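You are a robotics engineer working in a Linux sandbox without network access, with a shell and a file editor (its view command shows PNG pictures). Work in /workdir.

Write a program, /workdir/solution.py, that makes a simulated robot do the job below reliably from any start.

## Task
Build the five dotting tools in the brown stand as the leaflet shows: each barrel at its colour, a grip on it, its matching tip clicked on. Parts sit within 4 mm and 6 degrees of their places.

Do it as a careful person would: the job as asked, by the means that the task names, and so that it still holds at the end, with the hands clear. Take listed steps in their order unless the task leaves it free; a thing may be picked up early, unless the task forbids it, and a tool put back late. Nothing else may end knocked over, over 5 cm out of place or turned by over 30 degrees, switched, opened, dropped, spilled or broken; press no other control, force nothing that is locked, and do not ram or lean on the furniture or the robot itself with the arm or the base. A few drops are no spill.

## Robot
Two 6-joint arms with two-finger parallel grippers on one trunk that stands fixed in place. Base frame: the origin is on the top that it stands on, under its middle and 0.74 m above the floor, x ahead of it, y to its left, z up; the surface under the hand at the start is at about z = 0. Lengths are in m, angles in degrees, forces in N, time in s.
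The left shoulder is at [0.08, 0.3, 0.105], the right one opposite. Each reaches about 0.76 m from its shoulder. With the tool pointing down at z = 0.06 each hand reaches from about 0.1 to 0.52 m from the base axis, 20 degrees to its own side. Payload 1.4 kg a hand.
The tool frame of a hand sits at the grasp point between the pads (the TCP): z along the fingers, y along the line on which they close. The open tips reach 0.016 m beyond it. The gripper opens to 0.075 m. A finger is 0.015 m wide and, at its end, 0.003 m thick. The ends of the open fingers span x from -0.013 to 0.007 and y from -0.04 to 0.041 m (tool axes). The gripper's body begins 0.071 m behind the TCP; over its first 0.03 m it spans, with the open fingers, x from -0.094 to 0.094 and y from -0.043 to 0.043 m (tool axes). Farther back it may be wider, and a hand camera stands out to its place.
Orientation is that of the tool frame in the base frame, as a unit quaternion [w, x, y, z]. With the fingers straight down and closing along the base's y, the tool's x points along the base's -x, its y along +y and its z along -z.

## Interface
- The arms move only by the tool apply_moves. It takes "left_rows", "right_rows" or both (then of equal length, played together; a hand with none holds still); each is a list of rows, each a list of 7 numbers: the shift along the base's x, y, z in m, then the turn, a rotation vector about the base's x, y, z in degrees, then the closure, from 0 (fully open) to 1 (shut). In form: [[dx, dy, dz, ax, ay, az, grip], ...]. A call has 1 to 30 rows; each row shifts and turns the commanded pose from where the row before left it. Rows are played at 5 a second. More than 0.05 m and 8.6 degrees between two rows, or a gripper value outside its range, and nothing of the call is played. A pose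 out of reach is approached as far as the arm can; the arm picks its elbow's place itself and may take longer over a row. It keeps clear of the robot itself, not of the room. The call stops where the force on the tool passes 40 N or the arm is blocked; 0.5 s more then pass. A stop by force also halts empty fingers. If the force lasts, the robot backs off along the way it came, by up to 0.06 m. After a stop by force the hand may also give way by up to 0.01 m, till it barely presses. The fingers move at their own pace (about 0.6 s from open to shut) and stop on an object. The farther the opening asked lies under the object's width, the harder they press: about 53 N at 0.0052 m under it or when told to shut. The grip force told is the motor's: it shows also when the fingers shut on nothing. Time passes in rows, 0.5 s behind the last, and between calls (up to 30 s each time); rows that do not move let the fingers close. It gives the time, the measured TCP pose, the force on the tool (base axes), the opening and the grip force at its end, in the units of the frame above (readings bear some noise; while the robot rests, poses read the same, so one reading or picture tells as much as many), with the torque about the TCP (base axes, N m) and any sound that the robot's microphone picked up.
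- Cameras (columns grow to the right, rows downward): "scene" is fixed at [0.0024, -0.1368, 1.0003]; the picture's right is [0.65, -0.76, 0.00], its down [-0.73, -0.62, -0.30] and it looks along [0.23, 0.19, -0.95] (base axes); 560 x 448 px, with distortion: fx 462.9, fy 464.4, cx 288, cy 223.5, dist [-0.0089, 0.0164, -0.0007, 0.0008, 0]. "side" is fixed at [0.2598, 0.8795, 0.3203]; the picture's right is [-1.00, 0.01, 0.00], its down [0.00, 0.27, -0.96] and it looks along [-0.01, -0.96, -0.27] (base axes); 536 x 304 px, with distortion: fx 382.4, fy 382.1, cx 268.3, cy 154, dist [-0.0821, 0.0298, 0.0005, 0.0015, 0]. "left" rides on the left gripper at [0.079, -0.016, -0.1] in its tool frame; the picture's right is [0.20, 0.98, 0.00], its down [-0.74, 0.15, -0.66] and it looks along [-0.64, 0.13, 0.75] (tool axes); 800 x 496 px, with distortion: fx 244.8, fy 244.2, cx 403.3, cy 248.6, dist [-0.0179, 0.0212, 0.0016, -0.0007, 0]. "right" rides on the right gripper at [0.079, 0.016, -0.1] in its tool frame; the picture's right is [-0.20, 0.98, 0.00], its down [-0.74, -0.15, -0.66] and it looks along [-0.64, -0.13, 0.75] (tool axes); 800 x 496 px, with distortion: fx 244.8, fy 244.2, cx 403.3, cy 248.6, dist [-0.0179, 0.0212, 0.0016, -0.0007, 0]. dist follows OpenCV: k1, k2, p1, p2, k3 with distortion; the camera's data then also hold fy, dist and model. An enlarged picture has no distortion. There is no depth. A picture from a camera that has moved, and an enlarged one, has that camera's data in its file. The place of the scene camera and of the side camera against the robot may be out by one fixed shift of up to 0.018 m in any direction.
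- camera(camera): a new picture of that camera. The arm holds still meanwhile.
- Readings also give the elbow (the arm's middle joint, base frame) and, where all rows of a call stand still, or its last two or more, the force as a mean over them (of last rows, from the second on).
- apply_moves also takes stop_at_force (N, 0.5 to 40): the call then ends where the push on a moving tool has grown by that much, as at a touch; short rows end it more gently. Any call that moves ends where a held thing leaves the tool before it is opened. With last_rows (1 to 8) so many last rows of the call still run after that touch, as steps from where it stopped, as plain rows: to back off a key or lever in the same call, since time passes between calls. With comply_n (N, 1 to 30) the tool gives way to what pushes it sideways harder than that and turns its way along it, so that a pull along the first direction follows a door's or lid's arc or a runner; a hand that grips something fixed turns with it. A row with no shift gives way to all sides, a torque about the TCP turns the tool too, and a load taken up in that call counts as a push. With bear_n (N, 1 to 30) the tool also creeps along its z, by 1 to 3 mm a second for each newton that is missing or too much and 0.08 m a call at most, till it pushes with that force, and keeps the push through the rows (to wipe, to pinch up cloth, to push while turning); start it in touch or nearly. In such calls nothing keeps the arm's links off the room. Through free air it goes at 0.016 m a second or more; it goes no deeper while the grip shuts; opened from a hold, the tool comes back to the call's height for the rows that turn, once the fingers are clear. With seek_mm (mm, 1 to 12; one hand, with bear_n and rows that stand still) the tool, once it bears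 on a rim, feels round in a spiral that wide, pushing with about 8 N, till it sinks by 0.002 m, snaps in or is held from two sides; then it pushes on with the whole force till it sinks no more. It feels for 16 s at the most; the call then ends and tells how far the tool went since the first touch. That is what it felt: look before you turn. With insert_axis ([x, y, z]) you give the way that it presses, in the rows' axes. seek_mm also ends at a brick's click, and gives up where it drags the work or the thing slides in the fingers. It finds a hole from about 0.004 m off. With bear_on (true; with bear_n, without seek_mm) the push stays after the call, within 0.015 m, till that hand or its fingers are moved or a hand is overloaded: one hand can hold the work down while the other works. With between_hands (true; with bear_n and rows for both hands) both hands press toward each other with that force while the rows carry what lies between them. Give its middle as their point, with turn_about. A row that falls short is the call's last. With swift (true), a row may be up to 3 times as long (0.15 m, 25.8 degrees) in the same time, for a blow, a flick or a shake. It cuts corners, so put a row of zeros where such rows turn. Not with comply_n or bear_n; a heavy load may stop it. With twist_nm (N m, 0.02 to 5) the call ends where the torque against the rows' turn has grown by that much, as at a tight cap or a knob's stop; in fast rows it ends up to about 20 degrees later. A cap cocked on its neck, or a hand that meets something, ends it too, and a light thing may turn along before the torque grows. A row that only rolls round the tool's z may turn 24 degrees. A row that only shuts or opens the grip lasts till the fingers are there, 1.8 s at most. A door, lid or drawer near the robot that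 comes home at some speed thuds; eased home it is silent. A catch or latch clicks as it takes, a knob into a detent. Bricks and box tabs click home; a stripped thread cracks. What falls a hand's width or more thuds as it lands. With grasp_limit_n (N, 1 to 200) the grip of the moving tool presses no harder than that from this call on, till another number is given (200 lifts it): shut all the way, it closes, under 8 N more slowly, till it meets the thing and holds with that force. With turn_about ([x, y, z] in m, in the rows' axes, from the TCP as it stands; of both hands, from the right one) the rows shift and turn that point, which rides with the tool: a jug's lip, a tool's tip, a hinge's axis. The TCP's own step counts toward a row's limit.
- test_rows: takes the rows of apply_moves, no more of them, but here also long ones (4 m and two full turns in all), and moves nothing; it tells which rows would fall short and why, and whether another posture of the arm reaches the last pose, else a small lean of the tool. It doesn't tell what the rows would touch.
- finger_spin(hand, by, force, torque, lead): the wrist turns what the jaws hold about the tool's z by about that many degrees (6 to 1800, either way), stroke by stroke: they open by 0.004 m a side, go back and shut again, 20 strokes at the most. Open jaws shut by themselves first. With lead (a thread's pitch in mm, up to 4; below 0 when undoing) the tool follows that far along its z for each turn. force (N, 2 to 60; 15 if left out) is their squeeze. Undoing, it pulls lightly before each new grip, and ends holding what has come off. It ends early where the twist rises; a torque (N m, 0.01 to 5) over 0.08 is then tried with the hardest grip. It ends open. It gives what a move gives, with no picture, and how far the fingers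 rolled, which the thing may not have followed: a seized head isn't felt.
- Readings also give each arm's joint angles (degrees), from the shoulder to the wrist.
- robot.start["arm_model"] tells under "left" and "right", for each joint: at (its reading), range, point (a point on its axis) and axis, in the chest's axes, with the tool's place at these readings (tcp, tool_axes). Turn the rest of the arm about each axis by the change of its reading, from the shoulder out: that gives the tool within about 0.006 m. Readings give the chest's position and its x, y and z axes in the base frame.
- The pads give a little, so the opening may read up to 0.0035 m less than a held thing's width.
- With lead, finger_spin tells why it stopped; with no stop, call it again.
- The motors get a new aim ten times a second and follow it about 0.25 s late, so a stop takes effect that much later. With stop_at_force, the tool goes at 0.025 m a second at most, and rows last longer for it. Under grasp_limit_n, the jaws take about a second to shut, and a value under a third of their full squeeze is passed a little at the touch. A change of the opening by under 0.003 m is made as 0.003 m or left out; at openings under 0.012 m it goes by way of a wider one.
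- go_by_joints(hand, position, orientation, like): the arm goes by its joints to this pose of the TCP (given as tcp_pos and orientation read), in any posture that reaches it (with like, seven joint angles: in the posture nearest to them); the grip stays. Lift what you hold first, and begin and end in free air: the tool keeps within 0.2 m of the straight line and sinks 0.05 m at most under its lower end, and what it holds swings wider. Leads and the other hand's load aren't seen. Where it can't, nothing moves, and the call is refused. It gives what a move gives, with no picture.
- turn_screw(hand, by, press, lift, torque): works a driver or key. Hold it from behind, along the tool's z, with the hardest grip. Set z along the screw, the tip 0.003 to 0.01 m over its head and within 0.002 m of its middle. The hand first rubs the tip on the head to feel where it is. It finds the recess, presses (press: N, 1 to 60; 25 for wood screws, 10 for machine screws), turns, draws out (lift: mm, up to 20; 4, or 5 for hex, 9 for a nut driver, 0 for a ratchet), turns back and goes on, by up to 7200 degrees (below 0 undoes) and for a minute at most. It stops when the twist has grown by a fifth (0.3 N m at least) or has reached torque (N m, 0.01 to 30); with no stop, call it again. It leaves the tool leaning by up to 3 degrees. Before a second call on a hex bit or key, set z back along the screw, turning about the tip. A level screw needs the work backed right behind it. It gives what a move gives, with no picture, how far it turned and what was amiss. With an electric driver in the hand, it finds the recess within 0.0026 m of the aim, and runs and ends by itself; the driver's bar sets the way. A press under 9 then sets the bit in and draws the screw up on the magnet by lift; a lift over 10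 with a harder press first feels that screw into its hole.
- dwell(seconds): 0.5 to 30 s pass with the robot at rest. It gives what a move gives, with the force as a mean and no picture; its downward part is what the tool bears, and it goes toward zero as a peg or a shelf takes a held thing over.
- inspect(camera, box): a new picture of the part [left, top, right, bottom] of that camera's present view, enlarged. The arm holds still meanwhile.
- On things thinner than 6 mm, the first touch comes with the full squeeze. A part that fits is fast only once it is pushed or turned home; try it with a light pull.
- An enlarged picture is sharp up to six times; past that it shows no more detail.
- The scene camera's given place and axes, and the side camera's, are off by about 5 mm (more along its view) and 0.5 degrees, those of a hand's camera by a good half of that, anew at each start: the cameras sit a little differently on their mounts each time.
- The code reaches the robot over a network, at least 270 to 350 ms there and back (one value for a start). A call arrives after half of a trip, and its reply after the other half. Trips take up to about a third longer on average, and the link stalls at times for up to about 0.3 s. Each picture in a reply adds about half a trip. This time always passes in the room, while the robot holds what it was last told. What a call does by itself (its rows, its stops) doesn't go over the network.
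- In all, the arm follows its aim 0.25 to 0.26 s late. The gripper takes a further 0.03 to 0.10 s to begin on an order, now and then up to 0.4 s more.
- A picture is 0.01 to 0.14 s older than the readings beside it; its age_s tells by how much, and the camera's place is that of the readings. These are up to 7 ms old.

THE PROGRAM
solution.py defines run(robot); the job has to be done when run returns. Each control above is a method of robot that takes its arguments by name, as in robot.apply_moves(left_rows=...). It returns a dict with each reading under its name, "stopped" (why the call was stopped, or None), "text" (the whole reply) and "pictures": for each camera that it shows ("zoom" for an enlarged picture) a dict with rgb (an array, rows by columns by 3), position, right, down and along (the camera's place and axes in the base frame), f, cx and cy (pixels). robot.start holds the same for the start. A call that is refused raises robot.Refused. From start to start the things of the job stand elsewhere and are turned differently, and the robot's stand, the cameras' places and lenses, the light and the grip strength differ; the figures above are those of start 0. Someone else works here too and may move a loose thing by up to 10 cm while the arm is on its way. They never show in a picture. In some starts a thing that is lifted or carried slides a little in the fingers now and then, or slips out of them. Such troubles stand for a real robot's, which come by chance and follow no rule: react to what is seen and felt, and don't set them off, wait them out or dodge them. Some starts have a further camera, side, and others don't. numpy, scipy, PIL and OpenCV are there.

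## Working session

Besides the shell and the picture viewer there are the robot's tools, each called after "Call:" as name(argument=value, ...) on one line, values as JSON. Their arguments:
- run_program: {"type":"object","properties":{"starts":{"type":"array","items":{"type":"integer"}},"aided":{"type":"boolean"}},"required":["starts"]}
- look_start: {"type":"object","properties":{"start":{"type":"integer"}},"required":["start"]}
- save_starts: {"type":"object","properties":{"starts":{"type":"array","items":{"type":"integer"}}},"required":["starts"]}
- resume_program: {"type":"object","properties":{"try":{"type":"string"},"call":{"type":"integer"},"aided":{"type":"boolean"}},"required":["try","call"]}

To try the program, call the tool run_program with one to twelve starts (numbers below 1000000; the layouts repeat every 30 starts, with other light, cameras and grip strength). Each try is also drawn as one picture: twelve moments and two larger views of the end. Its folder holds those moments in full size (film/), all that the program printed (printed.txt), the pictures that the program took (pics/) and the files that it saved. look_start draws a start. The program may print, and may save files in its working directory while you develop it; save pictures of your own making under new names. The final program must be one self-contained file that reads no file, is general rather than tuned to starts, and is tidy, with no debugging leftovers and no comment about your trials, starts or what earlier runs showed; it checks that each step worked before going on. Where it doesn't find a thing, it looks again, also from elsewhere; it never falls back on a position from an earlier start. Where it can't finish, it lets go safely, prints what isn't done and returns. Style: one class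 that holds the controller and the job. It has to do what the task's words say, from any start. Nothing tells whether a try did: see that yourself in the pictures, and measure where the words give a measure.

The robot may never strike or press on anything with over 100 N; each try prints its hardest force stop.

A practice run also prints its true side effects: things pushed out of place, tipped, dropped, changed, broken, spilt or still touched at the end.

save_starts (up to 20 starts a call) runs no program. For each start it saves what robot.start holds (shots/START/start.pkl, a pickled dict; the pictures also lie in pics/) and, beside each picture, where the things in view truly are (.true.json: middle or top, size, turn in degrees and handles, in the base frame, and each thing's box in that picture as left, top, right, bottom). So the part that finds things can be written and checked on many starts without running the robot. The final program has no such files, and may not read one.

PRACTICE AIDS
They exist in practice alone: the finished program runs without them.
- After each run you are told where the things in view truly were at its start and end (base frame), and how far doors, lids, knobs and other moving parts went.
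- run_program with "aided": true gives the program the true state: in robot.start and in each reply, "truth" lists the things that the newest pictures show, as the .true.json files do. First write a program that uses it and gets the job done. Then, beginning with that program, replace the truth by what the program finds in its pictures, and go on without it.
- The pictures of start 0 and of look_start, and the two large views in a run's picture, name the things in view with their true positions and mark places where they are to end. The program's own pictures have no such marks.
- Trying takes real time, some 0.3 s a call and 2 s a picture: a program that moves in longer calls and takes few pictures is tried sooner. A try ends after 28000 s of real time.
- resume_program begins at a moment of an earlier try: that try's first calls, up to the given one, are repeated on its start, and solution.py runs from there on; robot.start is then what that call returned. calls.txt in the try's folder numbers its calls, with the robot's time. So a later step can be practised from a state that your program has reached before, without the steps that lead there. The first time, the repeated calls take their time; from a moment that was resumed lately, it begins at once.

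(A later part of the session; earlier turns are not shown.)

```bash
cd /workdir && sed -n 300,468p src/00_head.py && sed -n 1,40p src/10_arm.py
```

```text
    spheres += [(x * MM, camera[1], -118 * MM, 9 * MM) for x in (10, 32, 54)]
    return np.array(spheres + [(*(camera + MM * np.array([5, 0, -6])), 18 * MM)])


def part_outline(part, eye):
    """The edges that a part shows to an eye, as (points, tangents, outward directions, look inside)."""
    eye = within(part.pose, eye)
    profile = PROFILES[part.kind]
    closed = np.vstack([(0, 0), profile, (profile[-1, 0], 0)])
    normals = unit(np.diff(closed, axis=0) * (1, -1))
    ring = circle(40)
    facing = [(ring @ eye - r) * n_r + (eye[2] - h) * n_h for (h, r), (n_r, n_h) in zip(closed, normals)]
    pieces = []
    for k, (h, r) in enumerate(profile):
        rim = ring[(facing[k] > 0) != (facing[k + 1] > 0)]
        n_r, n_h = normals[k] + normals[k + 1]
        if normals[k + 1, 1] >= normals[k, 1] and (k == 0 or h - profile[k - 1, 0] > 0.1 * MM):
            pieces.append((r * rim + h * UP, np.cross(UP, rim), n_r * rim + n_h * UP))
    for (h0, r0), (h1, r1), (n_r, n_h) in zip(profile, profile[1:], normals[1:]):
        cosine = (r0 * n_r - (eye[2] - h0) * n_h) / max(n_r * np.hypot(*eye[:2]), 1e-9)
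        if h1 - h0 > 2 * MM and abs(cosine) < 1:
            along = np.linspace(0.03, 0.97, int(min((h1 - h0) / MM, 40)))[:, None]
            for angle in np.arctan2(eye[1], eye[0]) + np.arccos(cosine) * np.array([-1, 1]):
                radial = np.array([np.cos(angle), np.sin(angle), 0])
                low, line = r0 * radial + h0 * UP, (r1 - r0) * radial + (h1 - h0) * UP
                pieces.append((low + along * line, 0 * along + line, 0 * along + radial))
    edges = [(*map(np.vstack, zip(*pieces)), part.colour)]
    for h, r in BORES[part.kind]:
        if unit(eye - h * UP)[2] * (1 if h else -1) > 0.3:
            edges.append((r * ring + h * UP, np.cross(UP, ring), ring, "dark"))
            if part.kind == "grip" and part.pose[2, 2] * (1 if h else -1) > 0.7:
                near = ring[ring @ eye > profile[0, 1]]
                edges.append((profile[0, 1] * near + h * UP, np.cross(UP, near), near, "white"))
    return edges


def stand_outline(stand, eye):
    """The colour dots, the dark parts of the holes and the stand's far edge."""
    eye = within(stand.pose, eye)
    ring = circle(28)
    edges = []
    for colour, hole in stand.holes.items():
        edges.append((hole + DOT_OFFSET + DOT_RADIUS * ring, np.cross(UP, ring), ring, colour))
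        drift = (eye - hole) * (1, 1, 0) * CHAMFER_DEPTH / eye[2]
        low = ring[np.linalg.norm(HOLE_RADIUS * ring + drift, axis=1) < CHAMFER_RADIUS - 0.1 * MM]
        high = ring[np.linalg.norm(CHAMFER_RADIUS * ring - drift, axis=1) < HOLE_RADIUS - 0.1 * MM]
        both = np.vstack([low, high])
        points = hole + np.vstack([HOLE_RADIUS * low - CHAMFER_DEPTH * UP, CHAMFER_RADIUS * high])
        edges.append((points, np.cross(UP, both), both, "dark"))
    if eye[2] < STAND_FAR_EDGE - eye[0]:
        along = np.linspace(-0.11, 0.11, 50)[:, None]
        edges.append((STAND_FAR_EDGE * AHEAD + along * LEFT, 0 * along + LEFT, 0 * along + AHEAD, "dark"))
    return edges


def finger_outline(fingers, eye):
    """The ends of the open fingers, as the hand's own camera sees them."""
    along = np.linspace(0, 1, 12)[:, None]
    edges = []
    for side in (-1, 1):
        pieces = []
        for start, end, outward in (((5.5, 0.5, 15.2), (5.5, 2.3, 15.2), (1, 0, 1)),
                                    ((3.5, 0, 15.2), (-3.7, 0, 15.2), (0, -1, 0)),
                                    ((-6.4, 0, 13.7), (-18.5, 0, 0), (0, -1, 0)),
                                    ((6.3, 2.9, 12), (6.3, 5, 0), (0, 1, 0))):
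            start, end, outward = MM * np.array([start, end, outward]) * (1, side, 1)
            start, end = start + side * fingers.opening / 2 * LEFT, end + side * fingers.opening / 2 * LEFT
            pieces.append((start + along * (end - start), 0 * along + end - start, 0 * along + outward))
        edges.append((*map(np.vstack, zip(*pieces)), "dark"))
    return edges


OUTLINES = {"stand": stand_outline, "fingers": finger_outline, **dict.fromkeys(PROFILES, part_outline)}


def chroma(rgb):
    light = np.log(rgb + 8)
    return light[..., [0, 2]] - light[..., [1]]


def project(view, points):
    local = within(view.pose, points)
    return local[..., :2] / np.maximum(local[..., 2:], MM) * view.focal + view.centre


def silhouette(view, part):
    return cv2.convexHull(np.float32(project(view, part_points(part))))


def sight(view, pixels):
    """The directions in which a view's pixels look."""
    flat = (np.asarray(pixels, float) - view.centre) / view.focal
    return np.concatenate([flat, np.ones_like(flat[..., :1])], -1) @ view.pose[:3, :3].T


def on_level(view, pixels, height):
    rays = sight(view, pixels)
    return view.pose[:3, 3] + rays * (height - view.pose[2, 3]) / np.minimum(rays[..., 2:], -1e-3)


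def sample(image, pixels):
    return cv2.remap(image, pixels.astype(np.float32), None, cv2.INTER_LINEAR, borderMode=cv2.BORDER_REPLICATE)


def membership(view, colour):
    """How surely each pixel has the colour, from 0 to 1."""
    if colour not in view.members:
        def distance(point):
            return cv2.magnitude(*cv2.split(view.chroma - np.float32(point)))
        rivals = BACKGROUNDS + [point for name, point in COLOURS.items() if name != colour]
        lead = np.minimum.reduce([distance(point) for point in rivals]) - distance(COLOURS[colour])
        view.members[colour] = np.clip(0.5 + lead / 0.3, 0, 1)
    return view.members[colour]


def widen_membership(view, colour):
    """Counts faintly tinged pixels beside a colour's patches in: at a slant, a part mostly mirrors the wood."""
    member, full = membership(view, colour), np.float32(COLOURS[colour])
    share = view.chroma @ full / (full @ full)
    tinge = np.clip(share / 0.15 - 1, 0, 1) * (cv2.magnitude(*cv2.split(view.chroma - share[..., None] * full)) < 0.15)
    beside = cv2.distanceTransform(np.uint8(member < 0.9), cv2.DIST_L2, 3) < 0.022 * view.focal
    view.members[colour] = np.maximum(member, tinge * beside)


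def patches(view, colour):
    """The pixels of each patch of a colour. White is what is greyer than its surroundings and not dark."""
    if colour in COLOURS:
        return blobs(membership(view, colour) > 0.5, 40)
    greyness = np.uint8(np.clip(view.chroma @ np.float32(unit(GREY)) * 300 + 100, 0, 255))
    lead = (np.float32(greyness) - cv2.medianBlur(greyness, 2 * int(np.clip(view.focal / 8, 50, 125)) + 1)) / 300
    coloured = np.maximum.reduce([membership(view, name) for name in COLOURS]) > 0.5
    green = view.rgb[..., 1]
    possible = (cv2.dilate(np.uint8(coloured), np.ones((7, 7))) == 0) & (green > 0.45 * np.median(green))
    return [pixels for least in (0.07, 0.13) for pixels in blobs(possible & (lead > least), 120)]


def edge_strength(view, look, pixels, normals, gap):
    """From 0 to 1, how well the picture shows an edge here with the given look on its inner side."""
    def at(image, outward):
        return sample(image, pixels + outward * gap * normals)

    step = at(view.light, 1) - at(view.light, -1)
    if look == "dark":
        return np.clip(step.mean(-1) / 0.25, 0, 1)
    contrast = np.clip((np.linalg.norm(step, axis=-1) + 2 * step.std(-1) - 0.04) / 0.16, 0, 1)
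    if look not in COLOURS:
        return contrast
    member = membership(view, look)
    outer, inner = (np.linalg.norm(at(view.chroma, side) - COLOURS[look], axis=-1) for side in (1, -1))
    plain = np.clip((np.minimum(outer, 0.7) - inner) / 0.2, 0, 1) * np.minimum(3 * at(member, -2.5), 1)
    # A glossy part mirrors its surroundings at its outline, so its colour may begin only farther in.
    glossy = contrast * np.maximum(at(member, -2.5), at(member, -5)) * (1 - at(member, 1))
    return np.maximum(plain, 0.85 * glossy)


def blobs(mask, least):
    """The pixels (column, row) of each patch of a mask that has at least so many."""
    count, labels, stats, _ = cv2.connectedComponentsWithStats(mask.astype(np.uint8))
    return [np.argwhere(labels == k)[:, ::-1] for k in range(1, count) if stats[k, cv2.CC_STAT_AREA] >= least]


def enclosed(pixels):
    """The pixels of the holes in a patch."""
    corner = pixels.min(0)
    mask = np.zeros(np.ptp(pixels, axis=0) + 1, bool)
    mask[tuple((pixels - corner).T)] = True
    return np.argwhere(binary_fill_holes(mask) & ~mask) + corner


class DottingToolBuilder:
    """The robot's controller and the job."""

    def __init__(self, robot):
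        self.robot = robot
        self.readings = dict(robot.start)
        self.arms = {hand: self.describe_arm(hand) for hand in SIDE}
        self.covariance = block_diag(*(self.error_spread(hand) for hand in SIDE),
                                     spread(MM * np.array([15, 15, 1]), DEG * np.array([0.05, 0.05, 3])))
        self.stand = self.board = self.last_seen = None
        self.parts, self.poor_sights = [], []
        self.part_missing = self.seat_missing = False
        self.caution = 0
        self.random = np.random.default_rng(0)

    # ----- The arms' geometry -----

    def describe_arm(self, hand):
        model, picture = self.readings["arm_model"][hand], self.readings["pictures"][hand]
        moving = [k for k, (low, high) in enumerate(model["range"]) if high > low]
        chest = np.array(self.readings["chest position"])
        points, axes = np.array(model["point"])[moving] + chest, unit(np.array(model["axis"])[moving])
        tool = pose(Rotation.from_matrix(np.transpose(model["tool_axes"])).as_matrix(), model["tcp"] + chest)
        wrist = points[5] + axes[5] * ((points[4] - points[5]) @ axes[5])
        in_plane = [np.hypot(*(p - points[0])[:2]) + 1j * p[2] for p in (*points[1:4], wrist)]
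        height, width = picture["rgb"].shape[:2]
        board = cv2.blur(picture["rgb"][:height // 3, width // 3:3 * width // 4].astype(np.float32), (3, 3))
        mount = np.linalg.inv(self.read_pose(hand)) @ self.read_camera(picture)
        return Record(points=points, axes=axes, tool=tool, wrist=within(tool, wrist),
                      at=np.array(model["at"])[moving] * DEG, limits=np.array(model["range"])[moving] * DEG,
                      shoulder=in_plane[0], links=np.diff(in_plane), read_mount=mount, mount=mount,
                      focal=picture["f"], centre=np.array([picture["cx"], picture["cy"]]),
                      size=np.array([width, height]), wood=np.median(chroma(board), axis=(0, 1)),
                      slots=np.arange(len(ERROR_MEANS)) + len(ERROR_MEANS) * list(SIDE).index(hand),
                      errors=ERROR_MEANS.copy(), closure=0.0, held=None, in_hand=None)

    def error_spread(self, hand):
        """The covariance of an arm's errors. Its readings are zeroed on the tool's place at the start."""
        arm = self.arms[hand]
        mix = np.diag(ERROR_SIZES)
```

```bash
cd /workdir && cat src/30_motion.py src/40_calibrate.py src/50_parts.py
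```

```text
    # ----- Keeping clear -----

    def spheres(self, hand, joints, opening, laden=False, as_read=False):
        """The centres (by posture) and radii of spheres for the hand, its load if laden, and last the arm's links."""
        arm = self.arms[hand]
        tools, points, axes = (self.forward if as_read else self.true_forward)(hand, joints)
        local = hand_spheres(opening, arm.mount[:3, 3])
        if laden and arm.held:
            load = part_spheres(arm.held.kind)
            local = np.vstack([local, np.column_stack([place(arm.in_hand, load[:, :3]), load[:, 3]])])
        before = LINK_SPHERES[:, 0].astype(int)
        spans = np.diff(points, axis=1)[:, before]
        links = points[:, before] + LINK_SPHERES[:, [1]] * spans + LINK_SPHERES[:, [2]] * np.cross(axes[:, [3]], spans)
        return np.concatenate([place(tools, local[:, :3]), links], 1), np.r_[local[:, 3], LINK_SPHERES[:, 3] * MM]

    def other_arm(self, hand):
        other = OTHER[hand]
        centres, radii = self.spheres(other, self.joints(other), self.opening(other), laden=True)
        return centres[0], radii

    def room_distance(self, points, skip=()):
        """The distance from points to the table, the post, the walls, the board with what it bears, and the parts."""
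        heights = points[..., 2]
        distances = [heights, np.hypot(points[..., 0], points[..., 1]) - np.interp(heights, POST_HEIGHTS, POST_RADII)]
        if self.stand:
            distances.append(box_distance(within(self.stand.pose, points), STAND_BOX))
            local = within(self.stand.pose if self.board is None else self.board, points)
            distances += [box_distance(local, box) for box in BOARD_BOXES] + [-box_distance(local, WITHIN_WALLS)]
            leaflet = (local - LEAFLET_FOOT) @ turn(LEAFLET_LEAN * LEFT)
            distances.append(box_distance(leaflet, LEAFLET_BOX) - 5 * MM)
        result = np.min(distances, axis=0)
        for part in self.parts:
            if not among(part, skip):
                near = np.abs(points - middle(part)).max(-1) < (0.11 if part.kind == "barrel" else 0.07)
                result[near] = np.minimum(result[near], part_distance(points[near], part) - 2 * MM)
        return result

    def own_clearance(self, hand, joints, opening):
        """How far the hand keeps from its own arm and base by the readings, which is what the robot goes by."""
        centres, radii = self.spheres(hand, joints, opening, as_read=True)
        own = slice(-len(LINK_SPHERES))
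        base = self.arms[hand].points[0] * (1, 1, 0)
        to_arm = np.linalg.norm(centres[:, own, None] - centres[:, None, UPPER_ARM], axis=-1) - radii[UPPER_ARM]
        distance = np.min([to_arm.min(-1), *(box_distance(centres[:, own] - base, box) for box in BASE_BOXES)], axis=0)
        return (distance - radii[own]).min(1) - 2 * MM - self.caution

    def clearance(self, hand, joints, opening, skip=(), arm_spheres=None, floor=None):
        """How far each posture keeps from the room, from the arm itself and from the other arm's spheres.

        With a floor, the hand is on its way: it and its load keep above that height too.
        """
        centres, radii = self.spheres(hand, joints, opening, laden=floor is not None)
        distance = self.room_distance(centres, [*skip, self.arms[hand].held])
        if arm_spheres:
            apart = (cdist(centres.reshape(-1, 3), arm_spheres[0]) - arm_spheres[1]).min(1)
            distance = np.minimum(distance, apart.reshape(distance.shape) - ARM_GAP - self.caution)
        if floor is not None:
            distance = np.minimum(distance, centres[..., 2] - floor)
        return np.minimum((distance - radii).min(1), self.own_clearance(hand, joints, opening))

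    def plan_path(self, hand, goal):
        """Postures that lead to the goal by straight moves of the joints, or None."""
        arm, start = self.arms[hand], self.joints(hand)
        others, opening = self.other_arm(hand), self.opening(hand)

        def clearance(joints):
            return self.clearance(hand, joints, opening, arm_spheres=others, floor=TRAVEL_FLOOR)

        ends = np.array([start, goal])
        at_ends = clearance(ends) - 2 * MM

        def free(joints):
            needed = (at_ends + 0.03 * cdist(joints * JOINT_WEIGHTS, ends * JOINT_WEIGHTS)).min(1)
            return clearance(joints) > np.minimum(needed, TRAVEL_GAP)

        def free_between(a, b):
            return free(np.linspace(a, b, 3 + int(np.linalg.norm((b - a) * JOINT_WEIGHTS) / 0.02))).all()

        if free_between(start, goal):
            return ends
        tools = self.forward(hand, ends)[0]
        moved = [shifted(tools, rise * UP - back * tools[:, :3, 2]) for rise in (0, 0.03, 0.06, 0.1, 0.15)
                 for back in (0, 0.04, 0.08)]
        raised, margins = self.inverse(hand, np.concatenate(moved[1:]))
        mixed = start + self.random.uniform(size=(250, 6)) * (goal - start)
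        mixed += self.random.normal(size=(250, 6)) * self.random.uniform(0.05, 0.5, (250, 1))
        nodes = np.vstack([raised[margins > 0], np.clip(mixed, *(arm.limits + (3 * DEG, -3 * DEG)).T)])
        nodes = np.vstack([ends, nodes[free(nodes)]])
        costs, checked = cdist(nodes * JOINT_WEIGHTS, nodes * JOINT_WEIGHTS) + 0.15, set()
        for _ in range(400):
            lengths, before = dijkstra(costs, indices=0, return_predecessors=True)
            if np.isinf(lengths[1]):
                break
            route = [1]
            while route[0]:
                route.insert(0, before[route[0]])
            for leg in set(zip(route, route[1:])) - checked:
                if not free_between(*nodes[list(leg)]):
                    costs[leg] = np.inf
                    break
                checked.add(leg)
            else:
                return nodes[route]
        return None

    # ----- Moving -----

    def play(self, hand, twists, **options):
        """Plays twists as rows. Returns why they were stopped, if they were."""
        arm = self.arms[hand]
        rows = [[*twist[:3].tolist(), *(twist[3:] / DEG).tolist(), arm.closure] for twist in twists]
        for chunk in np.array_split(np.arange(len(rows)), -(-len(rows) // 30)):
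            reply = self.robot.apply_moves(**{hand + "_rows": [rows[k] for k in chunk]}, **options)
            self.readings.update(reply)
            if arm.held:
                arm.held.clicked |= any(sound in (reply.get("heard") or "") for sound in ("snap", "click"))
                arm.held.pose = self.tool_pose(hand) @ arm.in_hand
                if not self.feels(hand, arm.held):
                    raise RuntimeError(f"the {arm.held.colour} {arm.held.kind} slipped out of the fingers")
            if "would meet" in reply["text"]:
                self.caution += 5 * MM
                raise RuntimeError(f"the {hand} arm came too near the robot itself")
            if reply["stopped"]:
                return reply["stopped"]
        return None

    def set_opening(self, hand, opening, **options):
        closure = float(np.clip(1 - opening / FULL_OPENING, 0, 1))
        if closure != self.arms[hand].closure:
            self.arms[hand].closure = closure
            self.play(hand, np.zeros((1, 6)), **options)

    def twist_to(self, hand, target):
        """The twist that takes the tool to a true pose."""
        return twist_between(self.read_pose(hand), self.forward(hand, self.reach(hand, target)[0])[0][0])

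    def move_by(self, hand, twist, step=15 * MM, **options):
        count = int(1 + max(np.linalg.norm(twist[:3]) / step, np.linalg.norm(twist[3:]) / (4 * DEG)))
        return self.play(hand, np.tile(twist / count, (count, 1)), **options)

    def glide(self, hand, target, **options):
        """Moves the tool in a straight line to a true pose. Returns why it was stopped, if it was."""
        return self.move_by(hand, self.twist_to(hand, target), **options)

    def rise(self, hand, height, **options):
        """Moves the tool straight up, or down. Returns how far it went."""
        start = self.tool_pose(hand)
        self.glide(hand, shifted(start, height * UP), **options)
        return self.tool_pose(hand)[2, 3] - start[2, 3]

    def travel(self, hand, goal, make_way=True):
        """Takes the arm to a posture through free air; the other arm makes way if it has to."""
        if np.abs(goal - self.joints(hand)).max() < 0.7 * DEG:
            return
        if make_way:
            self.make_way(hand, goal)
        path = self.plan_path(hand, goal)
        if path is None and make_way:
            self.rest(OTHER[hand])
            path = self.plan_path(hand, goal)
        if path is None:
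            raise RuntimeError(f"the {hand} arm finds no free way")
        twists = []
        for start, end in zip(path, path[1:]):
            tools = self.forward(hand, np.linspace(start, end, 200))[0]
            shifts, turns = np.linalg.norm(twist_between(tools[:-1], tools[1:]).reshape(-1, 2, 3), axis=2).T
            covered = np.r_[0, np.cumsum(np.maximum(shifts / (32 * MM), turns / (7.8 * DEG)))]
            speeds = np.r_[0, 0.5, np.ones(int(covered[-1])), 0.5]
            shares = np.interp(np.cumsum(speeds) / speeds.sum() * covered[-1], covered, np.linspace(0, 1, 200))
            tools = self.forward(hand, start + np.outer(shares, end - start))[0]
            twists += list(twist_between(tools[:-1], tools[1:]))
        stopped = self.play(hand, twists)
        missed = twist_between(self.read_pose(hand), self.forward(hand, goal)[0][0])
        if stopped or np.linalg.norm(missed[:3]) > 20 * MM:
            raise RuntimeError(f"the {hand} arm did not get there: {stopped}")

    def make_way(self, hand, postures):
        """Sends the other arm to its rest if it is where this arm has to be."""
        centres, radii = self.spheres(hand, postures, self.opening(hand), laden=True)
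        others, other_radii = self.other_arm(hand)
        apart = (cdist(centres.reshape(-1, 3), others) - other_radii).min(1).reshape(-1, len(radii)) - radii
        if apart.min() < ARM_GAP + self.caution:
            self.rest(OTHER[hand])

    def rest(self, hand):
        goal = self.reach(hand, pose(heading(0, 30 * DEG), (0.33, 0.33 * SIDE[hand], 0.22)))[0][0]
        self.travel(hand, goal, make_way=False)

    def viewpoint(self, hand, points, cost, distances=(0.14, 0.22), hands=(), arm_spheres=None, skip=()):
        """The posture, the present one or another, from which the hand's camera sees the points at the least cost.

        The cost is a function of the tools' poses and of the directions from the points to the camera.
        """
        arm, count, uniform = self.arms[hand], 6000, self.random.uniform
        points = np.reshape(points, (-1, 3))
        target = points.mean(0)
        rotations = heading(uniform(-np.pi, np.pi, count), uniform(-30, 85, count) * DEG)
        looks = unit(np.column_stack([uniform(-0.45, 0, count), uniform(-0.7, 0.7, count), np.ones(count)]))
        reaches = arm.mount[:3, 3] + looks * uniform(*distances, (count, 1))
        tools = pose(rotations, target - np.einsum("nij,nj->ni", rotations, reaches))
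        joints, margins = self.reach(hand, tools)
        joints = np.vstack([self.joints(hand), joints[margins > 4 * DEG]])
        tools = np.concatenate([self.tool_pose(hand)[None], tools[margins > 4 * DEG]])
        cameras = tools @ arm.mount
        eyes = cameras[:, :3, 3]
        local = place(np.linalg.inv(cameras), points)
        pixels = local[..., :2] / np.maximum(local[..., 2:], MM) * arm.focal + arm.centre
        costs = cost(tools, unit(eyes - target)) + 0.3 * np.linalg.norm((joints - joints[0]) * JOINT_WEIGHTS, axis=1)
        costs += 2 * ((pixels < 12) | (pixels > arm.size - 12)).any(-1).mean(-1)
        costs += 3 * np.linalg.norm(eyes - target, axis=1)
        costs[0] -= 0.25
        best, least = None, np.inf
        for batch in np.array_split(np.argsort(costs), 1 + len(costs) // 60):
            if costs[batch[0]] > least:
                break
            clear = self.clearance(hand, joints[batch], self.opening(hand), (), arm_spheres, TRAVEL_FLOOR - 15 * MM)
            for k in batch[clear > np.where(batch == 0, 4 * MM, 8 * MM)]:
                if costs[k] < least:
                    sights = self.sight_clearance(eyes[k], points, [(tools[k], self.opening(hand)), *hands], skip)
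                    total = costs[k] + 3 * np.clip(1 - sights / MM, 0, 1).mean()
                    best, least = (joints[k], total) if total < least else (best, least)
        return best

    # ----- The stand and the calibration -----

    def look_down(self, hand, points, border, distances=(0.2, 0.26)):
        """A picture from above of the points and so much around them, if the arm can take one."""
        goal = self.viewpoint(hand, points, lambda tools, eyes: 4 * (1 - eyes[:, 2]), distances, skip=self.parts)
        if goal is None:
            return None
        self.travel(hand, goal)
        return self.photograph(hand, points, border)

    @staticmethod
    def row_of_dots(view):
        """The stand's pose and its holes by colour, if the picture shows five dots of the five colours in a row."""
        dots = []
        for colour in COLOURS:
            for pixels in blobs(membership(view, colour) > 0.5, 25):
                centre, radius = cv2.minEnclosingCircle(np.float32(on_level(view, pixels, STAND_TOP)[:, :2] / MM))
                if abs(radius * MM - DOT_RADIUS) < 2.5 * MM:
                    dots.append((colour, np.array([*centre, 0]) * MM + STAND_TOP * UP))
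        for (_, first), (_, last) in permutations(dots, 2):
            along, length = unit(last - first), np.linalg.norm(last - first)
            row = [colour for spot in np.linspace(first, last, 5) for colour, dot in dots
                   if np.linalg.norm(dot - spot) < 5 * MM]
            if along[1] > 0 and sorted(row) == sorted(COLOURS) and abs(length / HOLE_SPACING - 4) < 0.4:
                axes = np.column_stack([np.cross(along, UP), along, UP])
                holes = {colour: (k - 2) * HOLE_SPACING * LEFT for k, colour in enumerate(row)}
                return Record(kind="stand", holes=holes, pose=pose(axes, (first + last) / 2 - axes @ (DOT_OFFSET * AHEAD)))
        return None

    def find_stand(self):
        """Looks for the stand from one place after another."""
        for x, y in STAND_SPOTS:
            for hand in sorted(self.arms, key=lambda hand: bool(self.arms[hand].held)):
                points = np.column_stack(grid([x - 0.04, x + 0.04], y + np.linspace(-0.2, 0.2, 5), [STAND_TOP]))
                view = self.look_down(hand, points, 0.04, (0.22, 0.3))
                stand = view and self.row_of_dots(view)
                if stand:
                    return stand, view
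        raise RuntimeError("the stand was not found")

    def calibrate_camera(self, hand):
        """Finds how the camera sits on the hand from its picture of the fingers."""
        arm = self.arms[hand]
        tips = np.array([(0, side * self.opening(hand) / 2, FINGER_END / 2) for side in (-1, 1)])
        view = self.photograph(hand, place(self.tool_pose(hand), tips), 14 * MM)
        arm.read_mount = np.linalg.inv(self.read_pose(hand)) @ view.read
        view.pose, view.spread = arm.read_mount, spread(ERROR_SIZES[-6], ERROR_SIZES[-1])
        fingers = Record(kind="fingers", pose=np.eye(4), opening=self.opening(hand))
        if self.fit([view], [fingers], [FIXED], 7 * MM).min() < 0.7:
            return False
        arm.mount = view.pose
        arm.errors[MOUNT_ERRORS] = twist_between(arm.read_mount, arm.mount)
        slots = arm.slots[MOUNT_ERRORS]
        self.covariance[np.ix_(slots, slots)] = view.doubt + spread(0.4 * MM, 0.1 * DEG)
        return True

    def sight_stand(self, hand, azimuth, pitch):
        """Moves the hand to about this heading and measures where its camera is against the stand."""
        points = place(self.stand.pose, [hole + offset for hole in self.stand.holes.values()
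                                         for offset in (DOT_OFFSET, 0)])

        def cost(tools, eyes):
            off = np.linalg.norm(turn_vector(tools[:, :3, :3] @ heading(azimuth, pitch).T), axis=1)
            return 6 * off + 20 * np.maximum(0.4 - eyes[:, 2], 0)

        goal = self.viewpoint(hand, points, cost, (0.15, 0.22))
        if goal is None:
            return None
        self.travel(hand, goal)
        camera, terms, _ = self.camera_model(hand, self.joints(hand))
        terms = carry(self.stand.pose[:3, 3] - camera[:3, 3])[:3] @ terms
        reach = np.clip(2.5 * np.sqrt(np.trace(terms @ self.covariance @ terms.T)), 8 * MM, 45 * MM)
        view = self.photograph(hand, points, 8 * MM + reach / 2)
        for search in (reach, 4 * MM):
            view.spread = spread(30 * MM, 10 * DEG) if search < reach else 4 * view.spread
            support = self.fit([view], [self.stand], [FIXED], search).min()
        view.on_stand = np.linalg.inv(self.stand.pose) @ view.pose
        return view if support > 0.75 else None

    def calibrate(self):
        """Learns the arms' errors, and the stand's place, from pictures of the stand from all sides."""
        for hand in self.arms:
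            for y in (0.4, 0.25, 0.5, 0.15):
                if self.calibrate_camera(hand):
                    break
                self.look_down(hand, np.array([0.25, y * SIDE[hand], 0]), 0)
            else:
                raise RuntimeError(f"the {hand} camera does not show its fingers")
        self.stand = self.find_stand()[0]
        stiffness, first_stand = np.linalg.inv(self.covariance), self.stand.pose
        expected, views = np.concatenate([arm.errors for arm in self.arms.values()]), []
        for hand in self.arms:
            for azimuth, pitch in CALIBRATION_HEADINGS:
                view = self.sight_stand(hand, -SIDE[hand] * azimuth * DEG, pitch * DEG)
                views += [view] if view else []
                for _ in range(3):
                    strayed = np.r_[np.concatenate([arm.errors for arm in self.arms.values()]) - expected,
                                    twist_between(first_stand, self.stand.pose)]
                    information, pull = stiffness.copy(), -stiffness @ strayed
                    for view in views:
                        camera, terms, noise = self.camera_model(view.hand, view.joints)
                        weighted = terms.T @ np.linalg.inv(noise + view.doubt)
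                        information += weighted @ terms
                        pull += weighted @ twist_between(camera, self.stand.pose @ view.on_stand)
                    self.covariance = np.linalg.inv(information)
                    change = self.covariance @ pull
                    self.stand.pose = twisted(self.stand.pose, change[-6:])
                    for arm in self.arms.values():
                        arm.errors += change[arm.slots]
                        arm.mount = twisted(arm.read_mount, arm.errors[MOUNT_ERRORS])
            if sum(view.hand == hand for view in views) < 3:
                raise RuntimeError(f"the {hand} arm could not be calibrated")
        self.board, self.last_seen = self.stand.pose, self.stand.pose[:3, 3]

    # ----- Finding the parts -----

    def level_at(self, point):
        """The height of what a loose part would rest on there, and the distance to the edge of that."""
        for frame, box in ((self.stand.pose, STAND_BOX), (self.board, BOARD_BOXES[0])):
            outside = box_distance(within(frame, point)[:2], box[:, :2])
            if outside < 0:
                return frame[2, 3] + box[1, 2], -outside
        return self.board[2, 3] - STAND_TOP, outside

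    def guesses(self, view, kind, colour, pixels):
        """The ways of resting that would best give a patch of the picture."""
        patch = cv2.convexHull(np.float32(pixels))
        centre = (pixels.min(0) + pixels.max(0)) / 2
        level = self.level_at(on_level(view, centre, self.stand.pose[2, 3] + 7 * MM))[0]
        if level < self.stand.pose[2, 3] - 5 * MM:
            level = self.level_at(on_level(view, centre, BOARD_TOP + 7 * MM))[0]
        length = PROFILES[kind][-1, 0]
        bore = enclosed(pixels) if kind == "grip" else []
        if len(bore) > 0.06 * len(pixels):
            foot = on_level(view, bore.mean(0), level + length) - length * UP
            return [new_part(kind, colour, UP, foot)]
        stances = [(UP, length / 2)] + [(unit(flat - LYING_SLOPES[kind] * UP), height)
                                        for flat in circle(72 if kind == "barrel" else 24)
                                        for height in LYING_HEIGHTS[kind]]
        rated = []
        for axis, height in stances:
            part = new_part(kind, colour, axis, on_level(view, centre, level + height) - length / 2 * axis)
            shape = silhouette(view, part)
            drift = np.float32(centre - (shape.min(0) + shape.max(0))[0] / 2)
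            part.pose[:3, 3] = on_level(view, centre + drift, level + height) - length / 2 * axis
            shape += drift
            shared = cv2.intersectConvexConvex(shape, patch)[0]
            rated.append((shared / (cv2.contourArea(shape) + cv2.contourArea(patch) - shared), part))
        chosen = []
        for overlap, part in sorted(rated, key=lambda pair: -pair[0]):
            alike = [part.pose[:3, 2] @ other.pose[:3, 2] for other in chosen]
            if overlap > 0.45 and len(chosen) < 3 and all((abs(a) if kind == "grip" else a) < 0.8 for a in alike):
                chosen.append(part)
        return chosen

    def measure(self, part, view, reach):
        """Fits a resting part to a picture. Returns the share of its outline that the picture bears out."""
        on_edge = self.level_at(middle(part))[1] < 8 * MM + PROFILES[part.kind][-1, 0] / 2
        lean = 0.3 if abs(part.pose[2, 2]) > 0.99 else 8 if on_edge else 2
        lever = carry(part.pose[:3, 3] - middle(part))
        doubt = spread(MM * np.array([8, 8, 4 if on_edge or part.kind == "barrel" else 1.2]), DEG * np.array([lean, lean, 15]))
        view.spread = FIXED
        return self.fit([view], [part], [lever @ doubt @ lever.T], reach)[0, 0]

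    def settle(self, part):
        """Sets a part that was seen a little over or under the table's, the board's or the stand's top down on it."""
        gaps = self.board[2, 3] - STAND_TOP + np.array([0, BOARD_TOP, STAND_TOP]) - part_points(part)[:, 2].min()
        gap = min(gaps, key=abs)
        part.pose = shifted(part.pose, gap * (abs(gap) < 5 * MM) * UP)

    def detect(self, view):
        """Brings what is known of the loose parts up to date with a picture."""
        dots = place(self.stand.pose, [hole + DOT_OFFSET for hole in self.stand.holes.values()])
        known = [part for part in self.parts if self.is_loose(part)]
        self.parts = [part for part in self.parts if not self.is_loose(part)]
        taken = [(part.kind, part.colour) for part in self.parts if part.kind != "grip"]
        found = [Record(**vars(part)) for part in known if self.share_in_view(view, part, 0) > 0.7]
        for colour in ("blue", "purple", "green"):
            widen_membership(view, colour)
        for colour in (*COLOURS, "white"):
            kinds = [kind for kind in PROFILES if (kind == "grip") == (colour == "white") and (kind, colour) not in taken]
            for pixels in patches(view, colour):
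                if np.linalg.norm(dots - on_level(view, pixels.mean(0), dots[0, 2]), axis=1).min() > 4 * MM:
                    found += [part for kind in kinds for part in self.guesses(view, kind, colour, pixels)]
        found = [part for part in found if box_distance(within(self.board, middle(part)), WORK_AREA) < 0
                 and unit(view.pose[:3, 3] - middle(part))[2] > 0.15]
        for part in found:
            part.quality = self.measure(part, view, 5 * MM) * min(1, self.share_in_view(view, part, 0) / 0.7)
        shown = []
        for part in sorted(found, key=lambda part: -part.quality):
            centre = project(view, middle(part))
            covered = [cv2.pointPolygonTest(silhouette(view, other), centre, False) > 0 for other in shown + self.parts]
            if part.quality > LEAST_QUALITY[part.kind] and not any(covered + [same(part, other) for other in shown]):
                self.settle(part)
                shown.append(part)
        self.parts += shown
        for part in known:
            twin = next((other for other in shown if same(part, other)), None)
            if twin:
                self.forget(twin)
                if twin.quality > part.quality - 0.15 or not same_place(part, twin):
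                    part.pose, part.quality = twin.pose, twin.quality
            if twin or self.share_in_view(view, part, 8 * MM) < 0.9:
                self.parts.append(part)

    def share_in_view(self, view, part, margin):
        """The share of a part's outline that lies so far inside the picture and clear of what might hide it."""
        eye = view.pose[:3, 3]
        points = place(part.pose, np.vstack([edge[0] for edge in part_outline(part, eye)]))
        pixels, border = project(view, points), 3 + margin * view.focal / np.linalg.norm(middle(part) - eye)
        inside = ((pixels > border) & (pixels < view.size - border)).all(1)
        return np.mean(inside & (self.sight_clearance(eye, points, view.hands, [part]) > max(margin / 2, 0.6 * MM)))

    def is_loose(self, part):
        return not part.seat and not among(part, [arm.held for arm in self.arms.values()])

    def loose_parts(self, kind, colour):
        return [part for part in self.parts
                if self.is_loose(part) and part.kind == kind and part.colour in (colour, "white")]

    def forget(self, part):
        self.parts = [other for other in self.parts if other is not part]

    def lose(self, part):
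        """Gives up what is known of a part, except where to look for it."""
        self.forget(part)
        self.last_seen, self.part_missing = middle(part), True

    def scan(self, spot, radius=0.1):
        """Looks for parts around a spot with the nearer hand that is free."""
        points = spot * (1, 1, 0) + BOARD_TOP * UP + radius * circle(6)
        for hand in sorted(self.arms, key=lambda hand: -SIDE[hand] * (spot[1] - 0.02)):
            if not self.arms[hand].held:
                self.set_opening(hand, FULL_OPENING)
                view = self.look_down(hand, points, 35 * MM)
                if view:
                    return self.detect(view)

    def search(self, kind, colour, near):
        """The loose parts that can serve; if none is known, looks near a point and then everywhere."""
        spots = place(self.board, np.pad(SEARCH_SPOTS, ((0, 0), (0, 1))))
        spots = [near, *sorted(spots, key=lambda spot: np.linalg.norm(spot - near))]
        for spot in spots:
            if self.loose_parts(kind, colour):
                break
            self.scan(spot + np.r_[self.random.uniform(-0.02, 0.02, 2), 0])
        return self.loose_parts(kind, colour)
```

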